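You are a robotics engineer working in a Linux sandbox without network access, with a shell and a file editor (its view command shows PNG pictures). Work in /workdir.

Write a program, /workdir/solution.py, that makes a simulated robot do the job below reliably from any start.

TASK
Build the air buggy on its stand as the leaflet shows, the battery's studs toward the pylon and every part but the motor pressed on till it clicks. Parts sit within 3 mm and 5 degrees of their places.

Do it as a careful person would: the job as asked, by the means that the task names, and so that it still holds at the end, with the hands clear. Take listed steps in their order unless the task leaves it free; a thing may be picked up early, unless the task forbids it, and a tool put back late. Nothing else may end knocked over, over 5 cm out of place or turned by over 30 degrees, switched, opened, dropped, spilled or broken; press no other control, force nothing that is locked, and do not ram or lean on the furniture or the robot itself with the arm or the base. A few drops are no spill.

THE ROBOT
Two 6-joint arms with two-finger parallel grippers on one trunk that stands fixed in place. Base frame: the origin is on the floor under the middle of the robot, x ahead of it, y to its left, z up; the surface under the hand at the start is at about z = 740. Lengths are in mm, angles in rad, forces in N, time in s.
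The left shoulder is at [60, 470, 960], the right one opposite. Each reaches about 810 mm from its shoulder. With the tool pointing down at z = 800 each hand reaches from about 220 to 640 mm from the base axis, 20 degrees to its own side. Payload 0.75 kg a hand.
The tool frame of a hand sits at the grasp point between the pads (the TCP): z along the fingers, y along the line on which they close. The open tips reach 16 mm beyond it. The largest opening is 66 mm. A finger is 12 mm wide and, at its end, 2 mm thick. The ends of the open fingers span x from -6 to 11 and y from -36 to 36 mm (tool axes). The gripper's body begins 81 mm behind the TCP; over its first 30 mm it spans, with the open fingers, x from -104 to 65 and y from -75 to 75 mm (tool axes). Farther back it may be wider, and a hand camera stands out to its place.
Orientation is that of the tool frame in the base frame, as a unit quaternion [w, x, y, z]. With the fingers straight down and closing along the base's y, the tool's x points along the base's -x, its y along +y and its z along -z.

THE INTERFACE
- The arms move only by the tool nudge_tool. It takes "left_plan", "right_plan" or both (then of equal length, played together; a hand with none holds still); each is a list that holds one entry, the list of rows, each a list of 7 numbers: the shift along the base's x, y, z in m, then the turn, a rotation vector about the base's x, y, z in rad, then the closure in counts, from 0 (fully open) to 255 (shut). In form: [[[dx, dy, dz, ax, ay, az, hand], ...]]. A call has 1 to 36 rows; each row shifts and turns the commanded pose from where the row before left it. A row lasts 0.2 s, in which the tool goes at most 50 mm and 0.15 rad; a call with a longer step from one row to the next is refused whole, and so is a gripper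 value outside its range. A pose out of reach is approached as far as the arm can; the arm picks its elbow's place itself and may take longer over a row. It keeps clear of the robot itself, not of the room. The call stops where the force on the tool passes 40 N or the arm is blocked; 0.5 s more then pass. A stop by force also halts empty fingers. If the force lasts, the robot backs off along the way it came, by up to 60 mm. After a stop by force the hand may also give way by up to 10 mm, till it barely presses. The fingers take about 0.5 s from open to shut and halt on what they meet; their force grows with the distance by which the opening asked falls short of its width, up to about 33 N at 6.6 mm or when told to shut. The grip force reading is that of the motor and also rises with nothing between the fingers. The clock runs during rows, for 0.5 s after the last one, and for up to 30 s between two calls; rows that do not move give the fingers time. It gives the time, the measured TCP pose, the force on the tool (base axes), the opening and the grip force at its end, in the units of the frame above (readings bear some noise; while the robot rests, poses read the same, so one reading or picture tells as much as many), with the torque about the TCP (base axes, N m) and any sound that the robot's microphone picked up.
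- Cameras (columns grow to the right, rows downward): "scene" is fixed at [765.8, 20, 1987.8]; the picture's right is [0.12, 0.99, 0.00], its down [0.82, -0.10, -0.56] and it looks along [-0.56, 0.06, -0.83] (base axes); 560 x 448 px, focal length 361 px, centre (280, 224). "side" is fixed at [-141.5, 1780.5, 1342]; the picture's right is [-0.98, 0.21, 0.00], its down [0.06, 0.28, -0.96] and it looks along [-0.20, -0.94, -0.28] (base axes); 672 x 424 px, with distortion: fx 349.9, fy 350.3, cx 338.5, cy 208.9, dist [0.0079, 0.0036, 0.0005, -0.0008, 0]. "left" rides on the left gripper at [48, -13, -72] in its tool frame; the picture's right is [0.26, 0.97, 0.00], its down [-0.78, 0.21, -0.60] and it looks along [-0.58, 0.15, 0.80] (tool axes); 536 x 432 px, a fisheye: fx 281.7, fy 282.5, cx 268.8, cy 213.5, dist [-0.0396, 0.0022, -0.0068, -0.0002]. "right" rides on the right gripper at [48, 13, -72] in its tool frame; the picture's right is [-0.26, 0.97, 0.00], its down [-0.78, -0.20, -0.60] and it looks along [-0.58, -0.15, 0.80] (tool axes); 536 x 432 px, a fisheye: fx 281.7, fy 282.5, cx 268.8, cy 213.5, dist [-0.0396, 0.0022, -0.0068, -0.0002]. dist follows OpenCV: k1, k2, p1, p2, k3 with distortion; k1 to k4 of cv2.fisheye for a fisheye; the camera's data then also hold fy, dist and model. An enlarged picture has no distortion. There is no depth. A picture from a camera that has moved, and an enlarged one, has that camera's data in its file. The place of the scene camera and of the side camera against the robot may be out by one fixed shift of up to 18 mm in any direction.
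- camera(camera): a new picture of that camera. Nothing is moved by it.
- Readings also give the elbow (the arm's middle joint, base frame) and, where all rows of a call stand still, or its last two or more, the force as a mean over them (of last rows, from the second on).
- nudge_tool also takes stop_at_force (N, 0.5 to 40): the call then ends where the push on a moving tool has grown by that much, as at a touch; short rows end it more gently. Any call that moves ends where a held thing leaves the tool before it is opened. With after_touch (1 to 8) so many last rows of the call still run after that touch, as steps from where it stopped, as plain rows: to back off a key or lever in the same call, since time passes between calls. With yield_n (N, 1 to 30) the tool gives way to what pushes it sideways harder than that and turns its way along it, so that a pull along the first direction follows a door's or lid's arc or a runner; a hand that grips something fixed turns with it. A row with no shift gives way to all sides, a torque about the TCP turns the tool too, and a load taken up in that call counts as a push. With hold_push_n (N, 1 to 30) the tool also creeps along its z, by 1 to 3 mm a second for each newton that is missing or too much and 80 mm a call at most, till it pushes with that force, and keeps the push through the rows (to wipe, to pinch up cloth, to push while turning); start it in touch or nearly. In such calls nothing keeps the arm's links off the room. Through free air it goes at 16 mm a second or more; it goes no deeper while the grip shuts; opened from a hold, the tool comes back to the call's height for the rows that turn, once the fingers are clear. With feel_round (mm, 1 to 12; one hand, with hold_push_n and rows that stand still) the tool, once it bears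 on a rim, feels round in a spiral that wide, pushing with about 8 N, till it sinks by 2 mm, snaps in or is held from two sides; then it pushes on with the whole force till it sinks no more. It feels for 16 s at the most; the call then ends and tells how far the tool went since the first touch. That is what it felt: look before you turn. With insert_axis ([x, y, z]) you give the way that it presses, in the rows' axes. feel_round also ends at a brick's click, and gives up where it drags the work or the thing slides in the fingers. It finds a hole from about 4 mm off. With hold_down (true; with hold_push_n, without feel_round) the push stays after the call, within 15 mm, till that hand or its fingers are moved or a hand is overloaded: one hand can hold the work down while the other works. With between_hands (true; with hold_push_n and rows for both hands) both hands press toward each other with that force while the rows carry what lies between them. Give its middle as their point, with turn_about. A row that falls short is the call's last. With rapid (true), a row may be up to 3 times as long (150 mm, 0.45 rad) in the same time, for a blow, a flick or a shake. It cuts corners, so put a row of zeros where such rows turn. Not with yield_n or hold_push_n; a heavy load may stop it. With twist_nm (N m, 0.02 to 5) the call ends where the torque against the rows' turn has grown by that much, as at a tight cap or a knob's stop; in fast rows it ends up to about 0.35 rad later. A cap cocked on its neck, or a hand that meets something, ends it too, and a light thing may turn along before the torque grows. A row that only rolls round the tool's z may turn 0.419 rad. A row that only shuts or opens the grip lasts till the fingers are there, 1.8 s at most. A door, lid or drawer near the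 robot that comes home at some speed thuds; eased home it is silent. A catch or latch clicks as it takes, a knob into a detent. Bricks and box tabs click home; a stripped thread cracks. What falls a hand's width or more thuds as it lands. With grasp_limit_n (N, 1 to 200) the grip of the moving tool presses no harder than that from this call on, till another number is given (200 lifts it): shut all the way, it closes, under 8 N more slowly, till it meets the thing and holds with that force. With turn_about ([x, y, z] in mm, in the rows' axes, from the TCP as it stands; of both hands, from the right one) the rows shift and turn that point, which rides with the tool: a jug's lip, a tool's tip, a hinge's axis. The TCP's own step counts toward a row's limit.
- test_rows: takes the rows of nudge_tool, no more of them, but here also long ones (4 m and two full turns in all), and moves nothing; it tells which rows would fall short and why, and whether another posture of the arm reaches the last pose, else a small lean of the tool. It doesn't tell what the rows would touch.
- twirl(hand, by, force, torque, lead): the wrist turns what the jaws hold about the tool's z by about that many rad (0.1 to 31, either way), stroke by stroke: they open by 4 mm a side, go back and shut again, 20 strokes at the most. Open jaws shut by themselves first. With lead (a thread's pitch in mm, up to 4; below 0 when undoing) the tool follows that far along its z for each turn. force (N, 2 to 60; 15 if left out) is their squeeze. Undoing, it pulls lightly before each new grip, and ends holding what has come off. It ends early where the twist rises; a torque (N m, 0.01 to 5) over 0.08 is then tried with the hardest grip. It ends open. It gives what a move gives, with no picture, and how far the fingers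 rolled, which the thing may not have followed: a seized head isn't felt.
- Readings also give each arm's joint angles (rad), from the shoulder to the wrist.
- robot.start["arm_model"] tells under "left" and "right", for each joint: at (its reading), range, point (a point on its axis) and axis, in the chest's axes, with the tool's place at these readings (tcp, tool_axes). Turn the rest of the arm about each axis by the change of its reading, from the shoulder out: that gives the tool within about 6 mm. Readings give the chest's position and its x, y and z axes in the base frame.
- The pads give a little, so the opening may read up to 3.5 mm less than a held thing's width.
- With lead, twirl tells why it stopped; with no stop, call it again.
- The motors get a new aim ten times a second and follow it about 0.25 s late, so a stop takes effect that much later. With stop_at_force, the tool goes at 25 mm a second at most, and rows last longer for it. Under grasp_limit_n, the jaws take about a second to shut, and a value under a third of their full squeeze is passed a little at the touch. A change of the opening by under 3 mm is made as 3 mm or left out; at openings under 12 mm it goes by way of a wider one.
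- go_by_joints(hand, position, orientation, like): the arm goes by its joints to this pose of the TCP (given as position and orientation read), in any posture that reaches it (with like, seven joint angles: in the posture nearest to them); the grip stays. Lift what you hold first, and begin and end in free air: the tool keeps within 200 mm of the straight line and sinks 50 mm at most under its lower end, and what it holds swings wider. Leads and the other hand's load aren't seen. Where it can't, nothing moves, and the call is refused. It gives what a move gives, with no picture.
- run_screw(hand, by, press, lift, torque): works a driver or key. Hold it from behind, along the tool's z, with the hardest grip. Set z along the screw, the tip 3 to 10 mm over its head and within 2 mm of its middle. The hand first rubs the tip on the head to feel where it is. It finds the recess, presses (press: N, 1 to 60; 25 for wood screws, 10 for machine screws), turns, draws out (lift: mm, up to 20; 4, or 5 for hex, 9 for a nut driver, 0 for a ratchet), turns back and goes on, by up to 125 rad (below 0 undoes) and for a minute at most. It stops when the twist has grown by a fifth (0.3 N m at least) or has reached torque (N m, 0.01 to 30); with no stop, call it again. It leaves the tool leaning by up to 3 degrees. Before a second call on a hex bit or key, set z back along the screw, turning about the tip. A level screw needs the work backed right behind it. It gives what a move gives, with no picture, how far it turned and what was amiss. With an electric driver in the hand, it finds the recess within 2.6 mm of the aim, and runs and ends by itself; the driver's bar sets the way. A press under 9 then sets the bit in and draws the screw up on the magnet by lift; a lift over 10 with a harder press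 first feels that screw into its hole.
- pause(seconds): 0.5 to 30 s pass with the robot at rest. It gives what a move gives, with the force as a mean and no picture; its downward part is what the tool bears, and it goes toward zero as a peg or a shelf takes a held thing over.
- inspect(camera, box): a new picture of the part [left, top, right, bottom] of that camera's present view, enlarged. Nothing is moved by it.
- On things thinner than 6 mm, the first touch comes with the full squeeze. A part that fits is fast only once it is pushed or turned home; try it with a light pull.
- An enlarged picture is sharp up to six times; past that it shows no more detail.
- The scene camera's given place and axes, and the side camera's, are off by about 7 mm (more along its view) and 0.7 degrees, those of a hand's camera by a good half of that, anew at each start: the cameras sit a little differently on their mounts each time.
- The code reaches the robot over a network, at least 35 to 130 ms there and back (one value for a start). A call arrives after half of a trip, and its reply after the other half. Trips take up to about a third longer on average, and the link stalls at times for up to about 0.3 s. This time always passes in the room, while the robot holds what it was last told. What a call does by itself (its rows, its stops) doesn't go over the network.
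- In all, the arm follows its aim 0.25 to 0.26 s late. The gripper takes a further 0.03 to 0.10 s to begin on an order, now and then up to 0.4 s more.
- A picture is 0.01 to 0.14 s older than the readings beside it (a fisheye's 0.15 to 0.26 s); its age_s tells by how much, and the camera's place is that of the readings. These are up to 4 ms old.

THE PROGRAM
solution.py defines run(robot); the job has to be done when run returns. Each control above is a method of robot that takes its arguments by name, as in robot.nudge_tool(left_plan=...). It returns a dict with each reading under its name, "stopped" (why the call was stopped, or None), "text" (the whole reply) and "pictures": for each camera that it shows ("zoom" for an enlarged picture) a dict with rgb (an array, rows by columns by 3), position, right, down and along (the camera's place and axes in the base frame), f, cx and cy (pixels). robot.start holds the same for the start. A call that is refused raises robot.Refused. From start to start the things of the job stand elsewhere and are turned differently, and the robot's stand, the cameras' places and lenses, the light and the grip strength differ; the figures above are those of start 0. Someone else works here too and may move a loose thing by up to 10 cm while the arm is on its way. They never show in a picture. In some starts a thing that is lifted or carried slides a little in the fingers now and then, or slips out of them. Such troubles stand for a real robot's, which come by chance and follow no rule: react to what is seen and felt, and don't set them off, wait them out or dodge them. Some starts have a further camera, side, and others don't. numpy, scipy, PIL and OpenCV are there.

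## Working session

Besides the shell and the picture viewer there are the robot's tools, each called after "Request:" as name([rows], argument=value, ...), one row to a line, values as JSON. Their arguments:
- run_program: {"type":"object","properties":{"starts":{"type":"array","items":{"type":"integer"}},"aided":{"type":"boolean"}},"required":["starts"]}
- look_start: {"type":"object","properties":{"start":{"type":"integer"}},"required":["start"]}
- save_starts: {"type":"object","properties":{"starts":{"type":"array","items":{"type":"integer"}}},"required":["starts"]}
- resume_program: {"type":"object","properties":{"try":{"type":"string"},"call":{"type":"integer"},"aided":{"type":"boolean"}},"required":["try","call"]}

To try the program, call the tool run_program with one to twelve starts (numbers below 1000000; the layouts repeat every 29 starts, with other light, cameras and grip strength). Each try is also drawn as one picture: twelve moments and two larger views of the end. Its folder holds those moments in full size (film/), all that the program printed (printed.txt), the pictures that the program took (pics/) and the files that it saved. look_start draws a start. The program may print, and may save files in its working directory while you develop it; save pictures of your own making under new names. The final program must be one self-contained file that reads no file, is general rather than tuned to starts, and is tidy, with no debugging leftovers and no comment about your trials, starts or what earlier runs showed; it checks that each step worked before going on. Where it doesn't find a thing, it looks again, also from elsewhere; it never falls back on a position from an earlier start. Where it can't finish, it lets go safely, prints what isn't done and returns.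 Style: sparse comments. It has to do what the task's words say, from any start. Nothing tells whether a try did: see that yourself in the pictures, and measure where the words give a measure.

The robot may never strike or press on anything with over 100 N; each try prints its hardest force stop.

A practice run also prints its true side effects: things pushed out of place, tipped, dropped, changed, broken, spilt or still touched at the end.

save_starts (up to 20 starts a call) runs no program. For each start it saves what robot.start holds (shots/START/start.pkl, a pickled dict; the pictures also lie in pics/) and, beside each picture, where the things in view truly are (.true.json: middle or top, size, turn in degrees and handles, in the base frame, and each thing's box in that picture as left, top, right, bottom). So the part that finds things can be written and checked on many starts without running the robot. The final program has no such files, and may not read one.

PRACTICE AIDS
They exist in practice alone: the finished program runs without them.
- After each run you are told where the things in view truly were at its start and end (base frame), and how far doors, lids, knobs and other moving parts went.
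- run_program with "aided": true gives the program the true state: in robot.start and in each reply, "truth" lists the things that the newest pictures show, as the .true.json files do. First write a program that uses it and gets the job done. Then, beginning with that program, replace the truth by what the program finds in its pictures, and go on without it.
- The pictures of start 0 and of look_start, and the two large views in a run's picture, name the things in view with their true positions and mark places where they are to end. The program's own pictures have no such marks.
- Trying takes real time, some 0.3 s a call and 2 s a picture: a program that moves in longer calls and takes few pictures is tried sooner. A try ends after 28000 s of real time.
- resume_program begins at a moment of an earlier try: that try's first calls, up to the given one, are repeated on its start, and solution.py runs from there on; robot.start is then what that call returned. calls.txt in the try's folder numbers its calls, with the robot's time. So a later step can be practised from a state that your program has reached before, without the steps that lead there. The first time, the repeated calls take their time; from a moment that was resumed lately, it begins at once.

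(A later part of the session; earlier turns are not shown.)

```bash
cd /workdir; cat dev/g_scene.py
```

```text
# ---------------------------------------------------------------- knowing where things are

COLOURS = {  # hue in degrees, saturation and value: from, to
    'green': (75, 148, 0.2, 1, 0.2, 1), 'wood': (15, 55, 0.15, 0.7, 0.3, 1), 'purple': (250, 330, 0.18, 1, 0.2, 1),
    'teal': (120, 190, 0.35, 1, 0.15, 1), 'red': (-20, 15, 0.43, 1, 0.16, 1), 'white': (0, 360, 0, 0.22, 0.6, 1),
    'blue': (195, 245, 0.3, 1, 0.16, 1), 'yellow': (42, 68, 0.38, 1, 0.4, 1), 'orange': (14, 50, 0.58, 1, 0.45, 1)}
GROUND = Shape([block(600, 600, (-50, 0), True)])
FLIPS = np.array([pose(rotation=r) for r in Rotation.create_group('O').as_matrix()])


def tinted(picture, colour):
    hue, saturation, value = cv2.split(cv2.cvtColor(picture.smooth / 255, cv2.COLOR_RGB2HSV))
    limits = COLOURS[colour]
    if colour == 'teal':
        mat = hue[tinted(picture, 'green') > 0]
        limits = (np.percentile(mat, 25) + 17 if len(mat) else 135, *limits[1:])
    hue = (hue - limits[0]) % 360 + limits[0]
    return np.all([(c >= a) & (c <= b) for c, a, b in zip((hue, saturation, value), limits[::2], limits[1::2])], 0).astype(np.uint8)


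def cover(picture, bodies):
    """The pixels that the (shape, pose) pairs cover, with a narrow rim."""
    mask = np.zeros(picture.limit[::-1], np.uint8)
    for shape, at in bodies:
        for solid in shape.solids:
            points = carry(inverse(picture.camera) @ at, solid.points)
            if points[:, 2].min() > 2:
                cv2.fillConvexPoly(mask, cv2.convexHull(picture.project(points).clip(-2e4, 2e4).astype(np.int32)), 1)
    return cv2.dilate(mask, np.ones((5, 5)))


def spill(picture, part, screens):
    """How much of the part's colour lies just outside its outline, against what lies within."""
    colour, scale = tinted(picture, part.kind.colour), picture.f / size(part.middle() - picture.camera[:3, 3])
    away = cv2.distanceTransform(1 - cover(picture, [part.body()]), cv2.DIST_L2, 3) / scale
    return colour[(away > 0.7) & (away < 7) & (cover(picture, screens) == 0)].sum() / (colour[away == 0].sum() + 1)


def blobs(picture, colour, height, screens, anywhere=False):
    """Where the patches of the colour lie, on the mat or anywhere, taken at the given height; the largest first."""
    field = np.full(picture.limit[::-1], anywhere, np.uint8)
    _, labels, stats, _ = cv2.connectedComponentsWithStats(cv2.erode(tinted(picture, 'green'), np.ones((7, 7))))
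    green = cv2.findNonZero(np.uint8((labels > 0) & (stats[labels, 4] > 0.01 * labels.size)))
    if green is not None:
        cv2.fillConvexPoly(field, cv2.convexHull(green), 1)
    field &= 1 - cover(picture, screens)
    mask = cv2.morphologyEx(tinted(picture, colour) & field, cv2.MORPH_CLOSE, np.ones((7, 7)))
    _, _, stats, _ = cv2.connectedComponentsWithStats(cv2.morphologyEx(mask, cv2.MORPH_OPEN, np.ones((2, 2))))
    eye, found = picture.camera[:3, 3], []
    for (left, top, wide, high, area) in sorted(stats[1:].tolist(), key=lambda s: -s[4]):
        ray = picture.camera[:3, :3] @ picture.ray(np.array([left + wide / 2, top + high / 2]))
        distance = (height - eye[2]) / min(ray[2], -1e-3)
        if ray[2] < -0.4 and (120 if colour == 'white' else 20) < area * (distance / picture.f) ** 2 < (4000 if anywhere else np.inf):
            found.append(eye + distance * ray)
    return found


def room_at(point, bodies):
    return min(shape.distance(carry(inverse(at), [point]))[0] for shape, at in bodies)


@functools.cache
def tumbles(kind):
    """Attitudes spread over all that the part can take, without their twins."""
    rotations = Rotation.random(3000, random_state=0).as_matrix()
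    return np.array([pose(rotation=r) for r in rotations if np.trace(r @ kind.twins[:, :3, :3], axis1=1, axis2=2).argmax() == 0])


def best_fit(fit, guesses, doubt, tries, good, still=False):
    """The score and the pose of the best fit. A wider search counts only where it does clearly better."""
    best = fit.best(guesses, doubt / 16, 3)[:2] if still else (-1, None)
    for widen, more in ((1, 1), (16, 5)):
        found = fit.best(guesses, widen * doubt, more * tries, 6 + more)[:2]
        best = found if found[0] > best[0] + 0.07 else best
        if best[0] > good:
            break
    return best


class Part:
    """A part, and whether it is sure which way round it lies. In a hand, its pose is in the tool frame."""

    def __init__(self, kind, at, sure=False):
        self.kind, self.at, self.sure, self.fallen = kind, at, sure, False
        self.slid, self.seen, self.unseen, self.jams = np.zeros(3), False, 0, 0

    def body(self):
        return self.kind.shape, self.at

    def points(self):
        return carry(self.at, self.kind.shape.points)

    def middle(self):
        return carry(self.at, self.kind.shape.middle)

    def read_hub(self, picture, at, screens):
        """Turns a wheel round, and is then sure of it, if its hub in the pose `at` plainly shows a hole or none."""
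        eye = carry(inverse(at), picture.camera[:3, 3])
        face = np.sign(eye[0])
        hub = carry(at, np.vstack([ring(r, face * 6.5, axis=0, sides=16) for r in (0.7, 1.4, 2, 2.6)]))
        pixels = picture.project(carry(inverse(picture.camera), hub)).astype(np.float32)
        hidden = any(shape.hides(carry(inverse(there), hub), (inverse(there) @ picture.camera)[:3, 3]).any() for shape, there in screens)
        if not hidden and abs(unit(eye - face * 6.5 * X)[0]) > 0.4 and picture.inside(pixels).all():
            dark, light = np.percentile(cv2.remap(picture.smooth[..., 0], pixels[None], None, cv2.INTER_LINEAR), (8, 92))
            note('hub', face, dark, light, dark / light, unit(eye - face * 6.5 * X)[0], self.sure)  #dev
            if not 0.65 < dark / light < 0.8:
                self.at, self.sure = self.at @ spin(Z * np.pi * ((dark / light < 0.7) != (face < 0))), True


class Bench:
    """The arms, and what is known of the buggy and of the parts round it."""

    def __init__(self, robot):
        self.arms = [Arm(robot, name) for name in ('left', 'right')]
        for arm in self.arms:
            arm.partner = self.arms[arm is self.arms[0]]
        self.chassis = self.stand = self.lost_at = None
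        self.in_doubt = False
        self.buggy, self.mounted, self.loose, self.holders, self.shunned, self.decoys = CHASSIS.shape, [], [], [], [], []
        self.held = {arm: None for arm in self.arms}
        self.floor = 765

    def things(self, but=None):
        buggy = [] if self.chassis is None else [(self.buggy, self.chassis)]
        return buggy + self.holders + [part.body() for part in self.loose if part is not but]

    def obstacles(self, but=None):
        return [(GROUND, pose([450, 0, self.floor])) if self.stand is None else (ROOM, self.stand), *self.things(but)]

    def load(self, arm):
        return [self.held[arm].body()] if self.held[arm] else []

    def hands(self):
        return [(shape, arm.tool @ at) for arm in self.arms for shape, at in [(arm.fingers(False), pose()), *self.load(arm)]]

    def travel(self, arm, goal):
        other = arm.partner
        if arm.lost:
            arm.jump(arm.tool)
        arm.follow(route(arm, goal, self.load(arm), self.obstacles(), balls(other, other.tool, other.width), self.floor))

    def park(self, arm):
        if size(gap(arm.tool, arm.home)[:3]) > 40:
            self.travel(arm, arm.home)

    def view(self, target, distance, arm=None, bias=lambda q, sight: 0):
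        """Brings the camera of a free hand to see the target past the fingers, and returns that arm."""
        options = []
        for a in [arm] if arm else [a for a in self.arms if not self.held[a]]:
            sight = ATTITUDES[:, :3, :3] @ unit(np.array([-0.3, -0.08 * SIDE[a.name], 0.95]))
            tools = raised(ATTITUDES, target - distance * sight - ATTITUDES[:, :3, :3] @ a.mount[:3, 3])
            q = np.nan_to_num(a.joints(tools))
            cost = strain(a, tools) + ((sight[:, 2] + 0.9).clip(0) / 0.12) ** 2 + bias(q, sight) + (0 if arm else 0.15 * size(q - a.q) ** 2)
            cost[sight[:, 2] > -0.55] = np.inf
            options += [(cost[k], a, tools[k]) for k in np.argsort(cost)[:60] if np.isfinite(cost[k])]
        roomy = (o for o in sorted(options, key=lambda o: o[0]) if clearance([(hand(OPEN), o[2])], self.obstacles(), 30) >= 30)
        for _, a, tool in itertools.islice(roomy, 3):
            with contextlib.suppress(Blocked):
                self.park(a.partner)
                a.grip(OPEN)
                self.travel(a, tool)
                a.send([a.aim])
                return a
        return None

    def views(self, target, distance, count, bias=lambda sight: 0):
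        """Yields arms whose cameras see the target from one side after another."""
        sights = []

        def cost(_, sight):
            return bias(sight) + sum(12 * np.exp(-size(sight - s) ** 2 / 0.4) for s in sights)

        for _ in range(count):
            arm = self.view(target, distance, bias=cost) or self.view(target, distance + 90, bias=cost)
            if arm:
                sights.append(unit(target - arm.camera[:3, 3]))
                yield arm

    # ------------------------------------------------------------ the chassis and the calibration

    def sight_chassis(self, picture, guesses, tries):
        """Fits the chassis from guesses that may be far off, coarsely at first and then in round after round."""
        if not picture:
            return 0, None, None
        coarse, fine = (Fit(p, CHASSIS.shape, self.hands()) for p in (picture.halved(), picture))
        doubt = spread(18, 4.5)
        best = fine.best(coarse.best(guesses, doubt, tries, 12)[1], doubt / 4)
        for share in (1, 0.25, 1):
            if 0.25 < best[0] < 0.7:
                best = max(best, fine.best(best[1], share * doubt, 40, 10), key=lambda b: b[0])
        note('chassis', best[0])  #dev
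        return best

    def find_chassis(self):
        for target in ((450, -20), (450, 110), (450, -150), (540, -20), (350, -20), (450, 240), (450, -280)):
            arm = self.view(np.r_[target, self.floor], 340)
            wide = arm and arm.photograph([np.r_[target, self.floor]], 230)
            for spot in blobs(wide, 'wood', self.floor - MAT, self.hands())[:3] if wide else ():
                score, at, _ = self.sight_chassis(arm.photograph([spot], 125), raised(turns(Z, 60), spot), 4)
                if score > 0.47:
                    return at
        raise Trouble('the chassis is not to be seen')

    def calibrate(self):
        """Finds the joints' offsets and the cameras' mounts from pictures of the chassis and of the fingers."""
        self.chassis = self.find_chassis()
        self.chassis = pose(self.chassis[:3, 3], turn(Z * np.arctan2(self.chassis[1, 0], self.chassis[0, 0])))
        given, sights = [arm.mount for arm in self.arms], []
        for arm in self.arms:
            visited, fingers = [], []

            def novelty(q, _):
                return sum(5 * np.exp(-size((q - v) * [2, 2, 2, 1.5, 1.5, 0.6]) ** 2 / 1.5) for v in visited)

            for k in range(16):
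                if len(visited) == 9:
                    break
                target = carry(self.chassis, [0, (-40, 40, 0)[k % 3], 0])
                if not any(self.view(target, d, arm, novelty) for d in (205 + 15 * (k % 4), 290, 350)):
                    continue
                picture = arm.photograph(carry(self.chassis, CHASSIS.shape.points), 20 if len(visited) < 4 else 6)
                score, at, covariance = self.sight_chassis(picture, self.chassis, 40)
                if score > 0.5:
                    visited.append(arm.q)
                    axes = np.kron(np.eye(2), arm.camera[:3, :3])
                    sights.append((arm, arm.q, inverse(arm.camera) @ at, axes.T @ covariance @ axes + spread(0.15, 0.1)))
                    self.adjust(sights, given)
                    if len(visited) > 5 and len(fingers) < 2:
                        fingers += self.sight_fingers(arm)
            sights += fingers
            self.adjust(sights, given)
            if not fingers:
                raise Trouble(f'the {arm.name} camera cannot be calibrated')
        self.stand = self.chassis
        self.floor = self.stand[2, 3] + MAT

    def sight_fingers(self, arm):
        arm.grip(30)
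        picture = arm.photograph(carry(arm.tool, TIP + corners(5, 17, (-16, 0))), 6)
        score, at, covariance = Fit(picture, hand(arm.width, False)).best(arm.tool, spread(1.5, 1.2), 24, 6)
        axes = np.kron(np.eye(2), arm.camera[:3, :3])
        return [(arm, None, inverse(arm.camera) @ at, axes.T @ covariance @ axes + spread(0.2, 0.3))] if score > 0.45 else []

    def adjust(self, sights, given):
        own = np.r_[np.array([1.5, 1, 1, 2.5, 2, 2.5]) * DEG, [0.7] * 3, [4] * 3, [0.7 * DEG] * 3]
        belief = 1 / np.r_[own, own, 100, 100, 30, 0.002, 0.002, 1] ** 2
        for _ in range(4):
            state = [np.r_[a.offsets, a.base - a.shoulder, gap(pose(), inverse(m) @ a.mount)] for a, m in zip(self.arms, given)]
            state = np.r_[state[0], state[1], 0, 0, 0, np.cross(Z, self.chassis[:3, 2])[:2], 0]
            firm, pull = np.diag(belief), -belief * state
            for arm, q, seen, covariance in sights:
                slope, k = np.zeros((6, 36)), 15 * self.arms.index(arm)
                tool = pose() if q is None else arm.pose_at(q)
                camera = tool @ arm.mount
                at = camera @ seen
                slope[:, k + 9:k + 15] = lever(camera, at[:3, 3])
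                if q is not None:
                    slope[:, k:k + 6] = jacobian(arm.base, q + arm.offsets, (arm.mount @ seen)[:3, 3])
                    slope[:3, k + 6:k + 9], slope[:, 30:] = np.eye(3), -np.eye(6)
                axes, miss = np.kron(np.eye(2), camera[:3, :3]), gap(at, pose() if q is None else self.chassis)
                weight = np.linalg.inv(axes @ covariance @ axes.T)
                weight /= 1 + miss @ weight @ miss / 40 * (_ > 1)
                firm, pull = firm + slope.T @ weight @ slope, pull + slope.T @ weight @ miss
            step = np.linalg.solve(firm, pull)
            self.chassis = shifted(self.chassis, step[30:])
            for arm, part in zip(self.arms, (step[:15], step[15:30])):
                arm.offsets, arm.base, arm.mount = arm.offsets + part[:6], arm.base + part[6:9], arm.mount @ shifted(pose(), part[9:])

    # ------------------------------------------------------------ loose parts

    def level(self, spot):
        """The height of the mat or of the table under the spot."""
        return self.floor + (TABLE - MAT) * (BOARD.distance(np.r_[carry(inverse(self.stand), spot)[:2], MAT - 1][None])[0] > 0)

    def identify(self, arm, spot, kinds, fallen):
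        """The score and the part that explain the thing at the spot best: laid out, at rest, or leaning on something."""
        picture = arm.photograph([spot], max(k.shape.radius for k in kinds) + (18 if fallen else 12))
        eye, screens, best = arm.camera[:3, 3], self.things() + self.hands(), (0, None)

        def sighted(height):
            return eye + np.multiply.outer((height - eye[2]) / (spot[2] - eye[2]), spot - eye)

        for stage, kind in itertools.product(range(3 if fallen else 1), kinds) if picture else ():
            if best[0] > (0.72 if fallen else 1):
                break
            riders, least, middle = [kind.holder] if kind.holder and not stage else [], 5 * kind.shape.radius, kind.shape.middle
            if stage < 2:
                guesses = raised(YAWS[:, None] @ (rests(kind) if stage else kind.stored[None]), self.level(spot) * Z).reshape(-1, 4, 4)
                middles = guesses[:, :3, :3] @ middle + guesses[:, :3, 3]
                guesses, doubt = raised(guesses, sighted(middles[:, 2]) - middles), spread((6, 6, 1.5), (1.5, 1.5, 6))
            else:
                props = self.things() if self.level(spot) == self.floor else self.obstacles()
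                points = [p for p in sighted(self.floor + np.arange(-12, 90, 25)) if 0 < room_at(p, props) < kind.shape.radius]
                guesses = [raised(tumbles(kind), p - tumbles(kind)[:, :3, :3] @ middle) for p in points]
                doubt = spread(8, 9)
            if len(guesses):
                coarse = Fit(picture.halved() if stage else picture, kind.shape, screens, riders, least)
                at = coarse.best(guesses, doubt, 1, (6, 12, 40)[stage])[1]
                score, at = best_fit(Fit(picture, kind.shape, screens, riders, least), at, spread(1.5, 2.5), 8, 0.66)
                part = Part(kind, at, not stage)
                sunk = self.level(part.middle()) - part.points()[:, 2].min()
                note('try', kind.name, stage, np.size(guesses) // 16, score, at[:3, 3], at[2, :3], spill(picture, part, screens), sunk)  #dev
                score -= min(spill(picture, part, screens), 0.3) + 0.02 * max(sunk - 4, 0)
                best = max(best, (score, part), key=lambda b: b[0])
        return best

    def missing(self):
        kinds = list(LEAFLET)
        for part in [*self.mounted, *self.loose, *filter(None, self.held.values())]:
            kinds.remove(part.kind)
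        return kinds

    def scan(self, arm, target, fallen):
        """Takes stock of the missing parts that show round the target, and returns them."""
        wide, count = arm.photograph([target], 135), len(self.loose)
        for colour in dict.fromkeys(k.colour for k in self.missing()) if wide else ():
            known = [p for p in [*self.loose, *(Part(p.kind, self.chassis @ p.at) for p in self.mounted)] if p.kind.colour == colour]
            screens = [p.body() for p in known] if fallen else self.things()
            spots = blobs(wide, colour, self.floor + 15, screens + self.hands(), fallen)[:8]
            kinds, found = [k for k in self.missing() if k.colour == colour], []
            for spot in sorted(spots, key=lambda s: size(s - target)):
                if sum(score > 0.72 for score, _ in found) < len(kinds) and all(size(spot - d) > 30 for d in self.decoys):
                    found.append(self.identify(arm, spot, list(dict.fromkeys(kinds)), fallen))
            for score, part in sorted(found, key=lambda f: -f[0]):
                if score > 0.55 and part.kind in self.missing() and all(size(part.middle() - p.middle()) > 12 for p in known):
                    note('found', part.kind.name, score, part.at[:3, 3], part.at[2, :3])  #dev
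                    if part.sure and part.kind.holder:
                        tilt = Rotation.align_vectors([Z], [part.at[:3, :3] @ part.kind.stored[2, :3]])[0].as_rotvec()
                        self.holders.append((part.kind.holder, shifted(part.at, np.r_[0, 0, 0, tilt])))
                    part.sure, part.fallen = part.sure and not fallen and part.kind not in (WHEEL, BATTERY), fallen
                    known.append(part)
                    self.loose.append(part)
        return self.loose[count:]

    def examine(self, part):
        """Looks at a loose part from several sides, to settle which way round it lies. Tells whether it is there."""
        kind, centre = part.kind, pose(part.kind.shape.middle)
        poses = [part.at] if kind is WHEEL else part.at @ centre @ FLIPS @ inverse(centre)
        options, looks = [((0.015 if part.fallen else 0.06) * (at[2, :3] @ part.at[2, :3] > 0.9), at) for at in poses], 0
        for arm in self.views(part.middle(), 215, 5, lambda sight: 30 * (kind is WHEEL) * (np.abs(sight @ part.at[:3, 0]) < 0.52)):
            picture, screens = arm.photograph(part.points(), 12), self.things(part) + self.hands()
            if picture:
                fit = Fit(picture, kind.shape, screens)
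                fits = [fit.best(at, spread(3, 3), 12 if len(options) < 9 else 3, 2) for _, at in options]
                if max(f[0] for f in fits) > 0.45:
                    options = sorted(((merit + (score - 0.4) * fit.length(at) / (10 * kind.shape.radius), at)
                                      for (merit, _), (score, at, _) in zip(options, fits)), key=lambda o: -o[0])
                    options, looks = [o for o in options if o[0] > options[0][0] - 0.25][:8], looks + 1
                    part.at, part.sure = options[0][1], kind is not WHEEL and looks == 3
                    note('examine', kind.name, np.array([o[0] for o in options]), part.at[:3, 3], part.at[2, :3])  #dev
                    if kind is WHEEL:
                        part.read_hub(picture, part.at, screens)
            if part.sure:
                return True
        part.sure = looks > 1
        return part.sure

    def lose(self, part):
        self.loose.remove(part)
        self.lost_at = part.middle()
        raise Trouble(f'the {part.kind.name} is not where it was')

    def survey(self):
        for target in carry(self.stand, [(x, y, MAT) for y in (210, -200) for x in (-60, 60)] + [(0, -130, MAT), (0, 130, MAT)]):
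            for arm in self.views(target, 270, 1) if self.missing() else ():
                self.scan(arm, target, False)

    def review(self):
        """Finds the buggy afresh. If it has moved far, the board has taken everything along."""
        for arm in self.views(self.chassis[:3, 3], 320, 4):
            picture = arm.photograph(carry(self.chassis, self.buggy.points), 40)
            doubt = spread((8, 8, 1), (0.6, 0.6, 3))
            score, at = best_fit(Fit(picture, self.buggy, self.hands()), self.chassis, doubt, 12, 0.5) if picture else (0, None)
            note('review', score, picture and gap(self.stand, at) / [1, 1, 1, DEG, DEG, DEG])  #dev
            if score > 0.4:
                self.chassis, self.in_doubt, step = at, False, gap(self.stand, at)
                if size(step[:2]) > 12:
                    move = shifted(self.stand, step * [1, 1, 0, 0, 0, 1]) @ inverse(self.stand)
                    self.stand, self.holders = move @ self.stand, [(shape, move @ there) for shape, there in self.holders]
                    for part in self.loose:
                        part.at = move @ part.at
                return
        raise Trouble('the buggy is not to be seen')

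    def search(self, near):
        """Looks for missing parts, from all sides of the point and then ever farther from it."""
        near = np.r_[near[:2], self.floor]
        grid = sorted(carry(self.stand, corners((-230, -110, 0, 110), range(-420, 421, 140), [MAT])), key=lambda t: size(t - near))
        for target, count in [(near, 3), *((t, 1) for t in grid), *((t, 3) for t in grid[:6])]:
            for arm in self.views(target, 270, count):
                for part in self.scan(arm, target, True):
                    if not self.examine(part):
                        self.loose.remove(part)
                        self.decoys += [part.middle()] * (self.level(part.middle()) < self.floor)
                if not self.missing():
                    return
```

```bash
cd /workdir; cat dev/h_job.py
```

```text
# ---------------------------------------------------------------- handling the parts

def alike(a, b, shift, tilt):
    step = gap(a, b)
    return size(step[:3]) < shift and size(step[3:]) < tilt * DEG


def hover(kind, way):
    """The step from a part's seat to where it waits while both are looked at."""
    return 6 * Z * (not kind.way[2]) - way * (kind.travel + (18 if kind in (CAB, CLAMP) else 9))


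class Builder(Bench):

    def seats(self, kind):
        taken = [part.at[:3, 3] for part in self.mounted if part.kind is kind]
        return [seat for seat in kind.seats if all(size(seat[:3, 3] - t) > 10 for t in taken)]

    def free_spots(self, spots, radius):
        room = Shape([lathe([(radius, 0), (radius, 30)], sides=12, plain=True)])
        return [s for s in carry(self.stand, spots) if clearance([(room, pose(s))], self.things(), 15) >= 15]

    def clearings(self, kind):
        """A few free spots on the mat, those within both arms' reach first."""
        spots = self.free_spots(corners((-115, -90), range(-150, 200, 25), [MAT]), kind.shape.radius)
        return sorted(spots, key=lambda s: max(size(s - arm.base) for arm in self.arms))[:5:2]

    def steadying(self, arm, kind, seat):
        """How the arm can hold the work: by the board, in line with a wheel's push, or else by the cab."""
        if kind is WHEEL:
            line = (inverse(self.stand) @ seat)[1, 3]
            spots = self.free_spots(corners((-125, -95, 100), line + np.arange(-90, 91, 30), [MAT]), 5)
            costs = ((carry(inverse(self.stand), spots)[:, 1] - line) / 45) ** 2
        else:
            spots, costs = [carry(self.chassis, BEACON.seats[0][:3, 3])], [0]
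        return Bearing(arm, spots, costs, self.floor, self.obstacles())

    def plan(self, kind, holder, onward=True):
        """The part, and the first move on its way to a seat; or None.

        Where no chain of grips leads there, or none is asked for, the part is to be let go as nearly upright as can be.
        """
        parts = [self.held[holder]] if holder else [part for part in self.loose if part.kind is kind]
        starts = [holder.tool @ p.at if holder else p.at for p in parts]
        held = holder and (holder, inverse(parts[0].at), holder.width + 1, (max(0, size(parts[0].slid) - 4) / 1.2) ** 2 + 30 * (parts[0].jams > 1))
        helpers = {}

        def hindrance(arm, tool, width, start, seat):
            way = 0 if seat is None else seat[:3, :3] @ kind.way
            if seat is not None and min(abs(width - site[2]) for site in kind.sites) > 2:
                return np.inf
            least = (0.8 if seat is None else 0.1) - 0.8 * bool(holder)
            cost = crowding(tool, width + (7 if seat is None else 2.5), self.obstacles(parts[start]), least, way)
            if seat is not None and not kind.way[2] and np.isfinite(cost):
                cost = max(cost, crowding(raised(tool, hover(kind, way)), width, self.obstacles(parts[start]), 3, way))
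            cost += 4 * sum(name == arm.name and alike(tool, failed, 12, 20) for name, failed in self.shunned)
            if seat is not None and kind.steady and np.isfinite(cost):
                cost += (max(0, abs(np.cross(tool[:3, 3] - arm.base, way)[2]) - 460) / 22) ** 2
                key = arm, round(seat[1, 3])
                if key not in helpers:
                    helpers[key] = self.steadying(arm.partner, kind, seat)
                cost += helpers[key].beside(balls(arm, tool, width + 8))[0]
            return cost

        seats, spots, best = [self.chassis @ seat for seat in self.seats(kind)], self.clearings(kind), (np.inf, None)
        stable = [r for r in rests(kind) if np.abs(kind.twins[:, :3, :3] @ r[2, :3]).max() > 0.95
                  and (kind not in (SWITCH, BEACON) or abs(r[2, 2]) < 0.5)]
        for lying, enough in (([], 11), ([r for r in stable if uprightness(kind, r) > 0.95], 30), (stable, np.inf)) if onward else ():
            stops = [raised(yaw @ rest, spot) for spot in spots for rest in lying for yaw in YAWS[::2]]
            best = min(best, first_move(self.arms, kind, grips(kind, lying is stable), starts, stops, seats, np.zeros(len(seats)),
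                                        self.floor, hindrance, held), key=lambda o: o[0])
            if best[0] < enough:
                note('plan', kind.name, float(best[0]))  #dev
                return parts[best[1][0]], *best[1][1:5], 'seat' if best[1][5] else 'rest'
        leaning = grounded(kind, tumbles(kind)[:700, :3, :3])
        tolls = np.tile([20 * np.arccos(min(uprightness(kind, at), 1)) for at in leaning], len(spots[:2]))
        _, move = first_move(self.arms, kind, grips(kind, True), starts, [], [raised(at, spot) for spot in spots[:2] for at in leaning], tolls,
                             self.floor, lambda *hold: hindrance(*hold[:4], None), held)
        return move and (parts[move[0]], *move[1:5], 'fall')

    # ------------------------------------------------------------ looking

    def refit(self, picture, kind, at, doubt, screens, still=False):
        """The part's pose as the picture shows it near the given one, or None."""
        if not picture:
            return None
        guesses = at @ turns(Y, 36)[np.arange(-6, 6)] if kind is PROPELLER else at
        fit = Fit(picture, kind.shape, screens, least=2 * kind.shape.radius)
        score, found = best_fit(fit, guesses, doubt, 4 if kind is PROPELLER else 24, 0.6, still)
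        note('part', kind.name, score, gap(at, found) / [1, 1, 1, DEG, DEG, DEG])  #dev
        return found if score > 0.48 else None

    def see_loose(self, arm, part):
        """Brings the part's pose up to date, and tells whether it lay about as thought."""
        before, picture, screens = part.at, arm.photograph(part.points(), 10), self.things(part) + self.hands()
        at = self.refit(picture, part.kind, before, spread((3, 3, 1.5), (2.2, 2.2, 4)), screens)
        if at is None:
            self.lose(part)
        part.at = at
        if part.kind is WHEEL:
            part.read_hub(picture, at, screens)
        return alike(before, part.at, 6, 8)

    def see_held(self, arm):
        """Brings the held part's pose up to date, and tells whether it lay about as thought."""
        part = self.held[arm]
        picture, before = arm.photograph(carry(arm.tool, part.points()), 9), part.at
        pivot = lever(arm.tool @ pose(PAD), carry(arm.tool, before[:3, 3]))
        doubt = pivot @ spread((2, 0.5, 2), (1.5, 6, 1.5)) @ pivot.T
        screens = [(a.fingers(False), a.tool) for a in self.arms] + self.things()
        at = self.refit(picture, part.kind, arm.tool @ before, doubt, screens, part.seen) if arm.width > 3 else None
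        if at is None:
            part.unseen += 1
            raise Trouble(f'the {part.kind.name} is not in the fingers as it should be')
        part.at, part.seen, part.unseen = inverse(arm.tool) @ at, True, 0
        part.slid = part.slid + carry(part.at @ inverse(before), PAD) - PAD
        if part.kind is WHEEL:
            part.read_hub(picture, at, screens)
        return alike(before, part.at, 2.5, 4)

    def see_buggy(self, arm, near):
        points = carry(self.chassis, self.buggy.at)
        picture = arm.photograph(points[size(points - near) < 85], 3)
        doubt = spread((2, 2, 0.7), (0.7, 0.5, 1.5))
        score, at = best_fit(Fit(picture, self.buggy, self.hands()), self.chassis, doubt, 12, 0.42) if picture else (0, None)
        note('buggy', score, picture and gap(self.stand, at) / [1, 1, 1, DEG, DEG, DEG])  #dev
        self.in_doubt = score < 0.34
        if self.in_doubt:
            raise Trouble('the buggy is not where it was')
        self.chassis = at

    def check_seat(self, arm, part, rest):
        """Makes sure that the part sits in its place on the rest of the buggy, now that the hand is off it."""
        kind, middle = part.kind, carry(self.chassis, part.middle())
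        for viewer in itertools.chain([arm], self.views(middle, 215, 3)):
            with contextlib.suppress(Trouble):
                self.see_buggy(viewer, middle)
                place = self.chassis @ part.at
                picture = viewer.photograph(carry(self.chassis, part.points()), 9)
                at = self.refit(picture, kind, place, spread(1.5, 2.5), [(rest, self.chassis), *self.hands()])
                if at is not None and size(gap(at, place)[:3]) < 2.5 and size((at - place)[:3, :3] @ kind.way) < 6 * DEG:
                    return
        self.mounted.remove(part)
        self.buggy, self.lost_at = rest, middle
        raise Trouble(f'the {kind.name} does not sit in its place')

    # ------------------------------------------------------------ taking and setting down

    def way_out(self, kind, at):
        """The direction in which a part in this pose comes free of the buggy."""
        for seat in self.seats(kind):
            off = inverse(self.chassis @ seat) @ at
            if size(off[:3, 3] + kind.way * kind.travel / 2) < kind.travel / 2 + 2 and off[:3, :3] @ kind.way @ kind.way > 0.9:
                return -(self.chassis @ seat)[:3, :3] @ kind.way
        ways = [Z, *(unit(yaw[:3, 0] + rise * Z) for rise in (1, 0.15) for yaw in YAWS[::3])]
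        rooms = [sum(max(0, clearance([(kind.shape, raised(at, d * way))], [(self.buggy, self.chassis)], 1.5)) for d in (4, 8, 12, 16, 24))
                 for way in ways]
        return ways[np.argmax(np.array(rooms) > max(rooms) - 1.6)]

    def pick(self, part, arm, tool, width):
        grip = inverse(part.at) @ tool
        self.park(arm.partner)
        arm.grip(width + 24)
        self.travel(arm, raised(tool, 40 * retreat(tool)))
        if not self.see_loose(arm, part):
            return
        arm.grip(width + 8)
        tool = part.at @ grip
        arm.slide(raised(tool, 14 * retreat(tool)))
        arm.settle(raised(tool, 14 * retreat(tool)), across=1.2, along=3, way=retreat(tool))
        arm.slide(raised(tool, 1.5 * retreat(tool)), 3)
        arm.settle(tool, across=0.7, along=0.8, tries=7)
        arm.grip(0)
        note('shut', arm.width, width, arm.miss(tool, PAD) / [1, 1, 1, DEG, DEG, DEG])  #dev
        if abs(arm.width + 1.3 - width) > 2.7:
            part.sure = False
            arm.grip(max(width, arm.width) + 8)
            raise Trouble(f'the fingers missed the {part.kind.name}')
        self.loose.remove(part)
        free = raised(arm.tool, 14 * self.way_out(part.kind, part.at))
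        part.at, self.held[arm] = inverse(arm.tool) @ part.at, part
        part.slid, part.seen, part.unseen, part.jams = np.zeros(3), False, 0, 0
        arm.slide(free, 3)
        arm.slide(raised(free, 12 * Z))
        self.see_held(arm)

    def let_go(self, arm, way=0):
        self.held[arm] = None
        arm.grip(arm.width + 6.5)
        self.withdraw(arm, way)

    def withdraw(self, arm, way=0):
        clear = raised(arm.tool, 12 * retreat(arm.tool, way))
        arm.slide(clear, 4)
        arm.slide(raised(clear, 28 * retreat(clear)))

    def set_down(self, arm, place, steady):
        """Sets the held part on the mat. One that may fall over, or that wasn't recognised, has to be found afresh."""
        part = self.held[arm]
        self.park(arm.partner)
        self.travel(arm, raised(place @ inverse(part.at), (14 if steady else 35) * Z))
        if steady and not self.see_held(arm):
            return
        goal = place @ inverse(part.at)
        if steady:
            arm.slide(raised(goal, 2.5 * Z), 3)
            arm.settle(raised(goal, -0.8 * Z), across=2, along=0.5, tries=4)
        else:
            arm.lower(goal)
        note('down', arm.miss(goal, PAD) / [1, 1, 1, DEG, DEG, DEG], arm.force)  #dev
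        part.at = raised(place, (arm.tool @ part.at - place)[:3, 3] * [1, 1, 0])
        if steady:
            self.loose.append(part)
        else:
            self.lost_at = part.middle()
        self.let_go(arm)

    def drag(self, part):
        """Draws a part that no grip can get at into the open, with the shut fingertips on top of it."""
        shape, others = part.kind.shape, self.things(part)
        grid = part.middle() + corners(*[np.arange(-24, 25, 4)] * 2, np.arange(30, -30, -0.5))
        inside = (shape.distance(carry(inverse(part.at), grid)) < 0).reshape(169, -1)
        tops = grid.reshape(169, -1, 3)[np.arange(169), inside.argmax(1)][inside.any(1)]
        tops = [top for top in tops if top[2] > np.median(tops[:, 2]) - 1]
        rooms = [min(12, *(room_at(top + height * Z, others) - height / 3 for height in (5, 15, 25, 40))) for top in tops]
        tops = [tops[k] for k in np.argsort(size(tops - part.middle()) / 3 - rooms)[:4]]

        def openness(step):
            rooms = [clearance([(shape, raised(part.at, s * step + Z))], others, 25) for s in (0.2, 0.5, 1)]
            there = part.middle() + step
            return rooms[2] + 10 * min(0.5, *rooms) - min(size(there - arm.base) for arm in self.arms) / 30 - abs(self.level(there) - self.level(tops[0]))

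        step = max((40 * yaw[:3, 0] for yaw in YAWS), key=openness)
        options = [(*Bearing(arm, tops, np.arange(len(tops)) / 2, self.floor, self.obstacles(part)).beside(
            balls(arm.partner, arm.partner.home, OPEN)), arm) for arm in self.arms]
        _, tool, arm = min(options, key=lambda o: o[0])
        note('drag', part.kind.name, step, tool is not None and tool[:3, 3] - part.middle())  #dev
        self.park(arm.partner)
        self.steady(arm, tool, 4)
        pull = 3
        for _ in range(24):
            before = arm.tool
            left = step[:2] - (before - tool)[:2, 3]
            if size(left) < 5:
                break
            arm.bear(np.r_[pull * unit(left), -3], TIP, tool)
            pull = np.clip(pull + 1 - size((arm.tool - before)[:2, 3]) / 3, 2, 10)
            note('dragging', (arm.tool - tool)[:3, 3], arm.force)  #dev
        self.loose.remove(part)
        self.lost_at = part.middle() + step
        self.lift_off(arm)

    # ------------------------------------------------------------ pressing on

    def standoff(self, arm, tool):
        """The pose straight back from the given one that leaves the shut hand most room."""
        other = balls(arm.partner, arm.partner.tool, arm.partner.width)

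        def room(step):
            tools = [raised(tool, share * step) for share in (0.25, 0.5, 1)]
            rooms = np.nan_to_num([min(apart(balls(arm, t, 0), other), clearance([(hand(0), t)], self.obstacles(), 20)) for t in tools], nan=-99)
            return min(16, rooms[-1], rooms.min() + 10)

        return raised(tool, max((25 * retreat(tool), -30 * tool[:3, 2], -60 * tool[:3, 2], 6 * retreat(tool)), key=room))

    def steady(self, arm, tool, force):
        """Bears down with the shut fingertips on what lies under them at the tool pose."""
        if tool is None:
            raise Trouble(f'the {arm.name} hand has no room to hold the work')
        arm.grip(0)
        self.travel(arm, self.standoff(arm, raised(tool, 6 * Z)))
        arm.slide(raised(tool, 6 * Z), 5)
        arm.settle(raised(tool, 3 * Z), TIP, across=1, along=1.5)
        arm.settle(raised(tool, -1 * Z), TIP, across=2, along=1, tries=2)
        for share in (0.3, 1):
            arm.bear(-share * force * Z, TIP, tool)
        note('steady', arm.name, np.arccos(-tool[2, 2]) / DEG, arm.miss(tool, TIP) / [1, 1, 1, DEG, DEG, DEG], arm.force)  #dev

    def lift_off(self, arm):
        arm.bear(0 * Z, TIP, arm.tool)
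        clear = raised(arm.tool, 9 * retreat(arm.tool))
        arm.slide(clear, 4)
        arm.slide(self.standoff(arm, clear))

    def aim(self, arm, seat, short=0):
        """The tool pose that has the held part so many mm short of the seat."""
        part = self.held[arm]
        return self.chassis @ seat @ pose(-short * part.kind.way) @ inverse(part.at)

    def push_home(self, arm, seat):
        """Creeps into the lead-in and then presses harder and harder. Tells whether the part went home."""
        part, kind, clicks = self.held[arm], self.held[arm].kind, arm.clicks
        way, goal, depths = (self.chassis @ seat)[:3, :3] @ kind.way, self.aim(arm, seat), kind.shape.points @ kind.way
        nose, tail = carry(part.at, np.outer((depths.max(), depths.min()), kind.way))
        # Beyond the stand's ends, a push from above leans toward its middle, so that the buggy doesn't tip.
        lean = 0 if kind.steady or abs(seat[1, 3]) < 45 else -0.22 * np.sign(seat[1, 3]) * self.chassis[:3, 1]

        def short():
            return arm.miss(goal, nose)[:3] @ way

        def state():  #dev
            miss = arm.miss(goal, nose)  #dev
            return miss[:3] @ way, miss[:3] - (miss[:3] @ way) * way, miss[3:] / DEG, arm.force  #dev

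        stalls = lifts = 0
        try:
            for _ in range(60):
                before, aside = short(), size(np.cross(arm.miss(goal, nose)[:3], way))
                if stalls >= 2 and lifts < 3 and aside > 0.8 and kind.travel - 1.6 < before < kind.travel + 0.5:
                    # Caught on the rim: it draws back and lines up again.
                    note('rim', *state())  #dev
                    arm.settle(raised(goal, -way * (kind.travel + 1.5)), nose, way, tries=5)
                    stalls, lifts = 0, lifts + 1
                    continue
                if stalls >= (4 if before < kind.travel + 1.5 else 9) or before < (1 if kind is MOTOR else kind.travel - 3):
                    break
                waiting = aside > 0.6 and kind.travel < before < kind.travel + 2
                arm.correct(raised(goal, -way * (before - (0.2 if waiting else 1.5 + 0.3 * stalls))), nose, way, 1)
                note('in', *state())  #dev
                stalls = stalls + 1 if before - short() < 0.3 and not waiting else 0
            if short() > kind.travel + 1.5:
                return False
            for force in (2, 3) if kind is MOTOR else (4, 7, 10, 13, 16, 18, 20, 22, 25, 28):
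                if kind is WHEEL:
                    # A wheel's push is kept from lifting the chassis, and turns with it as far as the stand lets it.
                    down = np.clip(0.12 * force - 1.2 * arm.miss(goal, nose)[2], 0, 6)
                    yaw = 2 * DEG * np.sign(seat[0, 3] * seat[1, 3]) + gap(self.chassis, self.stand)[5]
                    arm.bear(force * way - down * Z, tail, shifted(goal, np.r_[0, 0, 0, yaw * Z] * (short() < kind.travel - 2)))
                else:
                    arm.bear(force * (way + lean), tail, goal)
                note('bear', force, *state())  #dev
                jammed = short() > 3.5 and force > (9 if short() > kind.travel - 2 else 15)
                if arm.clicks > clicks or jammed or short() < -9:
                    break
        except Stopped:
            pass
        if kind is MOTOR and short() < 2.3:
            return True
        with contextlib.suppress(Stopped):
            arm.bear(0 * way, nose, goal)
        note('seated', arm.clicks - clicks, *state())  #dev
        return arm.clicks > clicks

    def mount(self, arm, place):
        part, kind, helper = self.held[arm], self.held[arm].kind, arm.partner
        seat, way = inverse(self.chassis) @ place, place[:3, :3] @ kind.way
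        self.park(helper)
        self.travel(arm, raised(self.aim(arm, seat), hover(kind, way)))
        self.see_buggy(arm, place[:3, 3])
        if not self.see_held(arm):
            return
        arm.slide(self.aim(arm, seat, kind.travel + 4.5), 3)
        if kind.steady:
            self.steady(helper, self.steadying(helper, kind, place).beside(balls(arm, self.aim(arm, seat), arm.width + 8))[1], kind.steady)
        self.see_buggy(arm, place[:3, 3])
        home, rest = self.see_held(arm) and self.push_home(arm, seat), self.buggy
        if home:
            part.at = seat
            self.mounted.append(part)
            self.buggy = joined([(CHASSIS.shape, pose())] + [p.body() for p in self.mounted])
            self.let_go(arm, way)
        else:
            part.sure, part.jams, short = False, part.jams + 1, arm.miss(self.aim(arm, seat), PAD)[:3] @ way
            arm.slide(raised(arm.tool, way * (short - kind.travel - 9)), 2)
            if part.fallen and kind in (BATTERY, BUMPER) and short < 1.5:
                # These look much the same upside down, and then go in without a click.
                part.at, part.sure = part.at @ pose(kind.shape.middle, turn(Y * np.pi)) @ pose(-kind.shape.middle), True
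        if kind.steady:
            self.lift_off(helper)
        if not home:
            raise Trouble(f'the {kind.name} did not go home')
        self.check_seat(arm, part, rest)

    # ------------------------------------------------------------ the job

    def recover(self):
        """Brings both hands clear after a mishap, and finds out what they still hold."""
        for arm in self.arms:
            with contextlib.suppress(Trouble):
                arm.bear(0 * Z, TIP, arm.tool)
                if self.held[arm] and arm.width < 3:
                    self.held[arm], self.lost_at = None, arm.tool[:3, 3]
                if clearance([(shape, arm.tool @ at) for shape, at in [(arm.fingers(), pose()), *self.load(arm)]], self.obstacles(), 8) < 8:
                    if self.held[arm]:
                        arm.slide(raised(arm.tool, 14 * self.way_out(self.held[arm].kind, arm.tool @ self.held[arm].at)), 3)
                    self.withdraw(arm)

    def take_stock(self, kind):
        """Clears up what is in doubt before a part of the kind is picked."""
        if self.lost_at is not None or not any(part.kind is kind for part in self.loose):
            self.review()
            self.search(self.stand[:3, 3] if self.lost_at is None else self.lost_at)
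            self.lost_at = None
        for part in [part for part in self.loose if part.kind is kind and not part.sure]:
            if not self.examine(part):
                self.lose(part)

    def step(self, kind):
        """Takes a part one move further. Tells whether there is one to move."""
        holder = next((arm for arm in self.arms if self.held[arm]), None)
        if self.in_doubt:
            self.review()
        if not holder:
            self.take_stock(kind)
            if not any(part.kind is kind for part in self.loose):
                return False
        move = self.plan(kind, holder, not holder or self.held[holder].unseen < 2)
        if not move:
            if holder:
                raise Trouble(f'there is no way to put the {kind.name} down')
            self.drag(next(part for part in self.loose if part.kind is kind))
            return True
        part, arm, tool, width, place, end = move
        note('do', arm.name[0] + ('P' if not holder else end[0].upper()) + str(round(np.arccos(-(place @ inverse(part.at) if holder else tool)[2, 2]) / DEG)))  #dev
        attempt = arm.name, place @ inverse(part.at) if holder else tool
        try:
            if not holder:
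                self.pick(part, arm, tool, width)
            elif end == 'seat':
                self.mount(arm, place)
            else:
                self.set_down(arm, place, end == 'rest')
        except Trouble:
            self.shunned.append(attempt)
            raise
        return True

    def fit(self, kind):
        count, mishaps = len(self.mounted), 0
        for _ in range(60):
            try:
                if not self.step(kind):
                    break
            except Trouble as trouble:
                note('TROUBLE', trouble)  #dev
                mishaps += 1
                self.recover()
                if mishaps > 9 and len(self.mounted) == count:
                    raise
            if len(self.mounted) > count:
                return
        raise Trouble(f'the {kind.name} ' + ('is not to be seen' if kind in self.missing() else 'does not get to its place'))

    def prepare(self):
        if self.stand is not None: return  #dev
        for arm in self.arms:
            arm.jump(arm.home)
        self.calibrate()
        for a in self.arms: note(a.name, a.offsets * 1e3, a.base, a.mount[:3, 3], a.sag * 1e3)  #dev
        note(self.chassis[:3, 3], turn_of(self.chassis[:3, :3]) / DEG)  #dev
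        self.survey()
        note('missing', [k.name for k in self.missing()])  #dev
        if self.missing():
            self.search(self.stand[:3, 3])

    def finish(self):
        for arm in self.arms * 2:
            with contextlib.suppress(Trouble):
                move = self.held[arm] and self.plan(self.held[arm].kind, arm, False)
                if move:
                    self.set_down(arm, move[4], False)
                self.park(arm)


def run(robot):
    builder = Builder(robot)
    try:
        builder.prepare()
        for kind in LEAFLET:
            if builder.mounted and LEAFLET.count(kind) == sum(p.kind is kind for p in builder.mounted): continue  #dev
            checkpoint(builder, kind.name)  #dev
            builder.fit(kind)
        note('DONE')  #dev
    except Trouble as trouble:
        note('GAVE UP', trouble)  #dev
        print(f'Stopped because {trouble}. Not fitted:', ', '.join(kind.name for kind in LEAFLET[len(builder.mounted):]))
    builder.finish()
```

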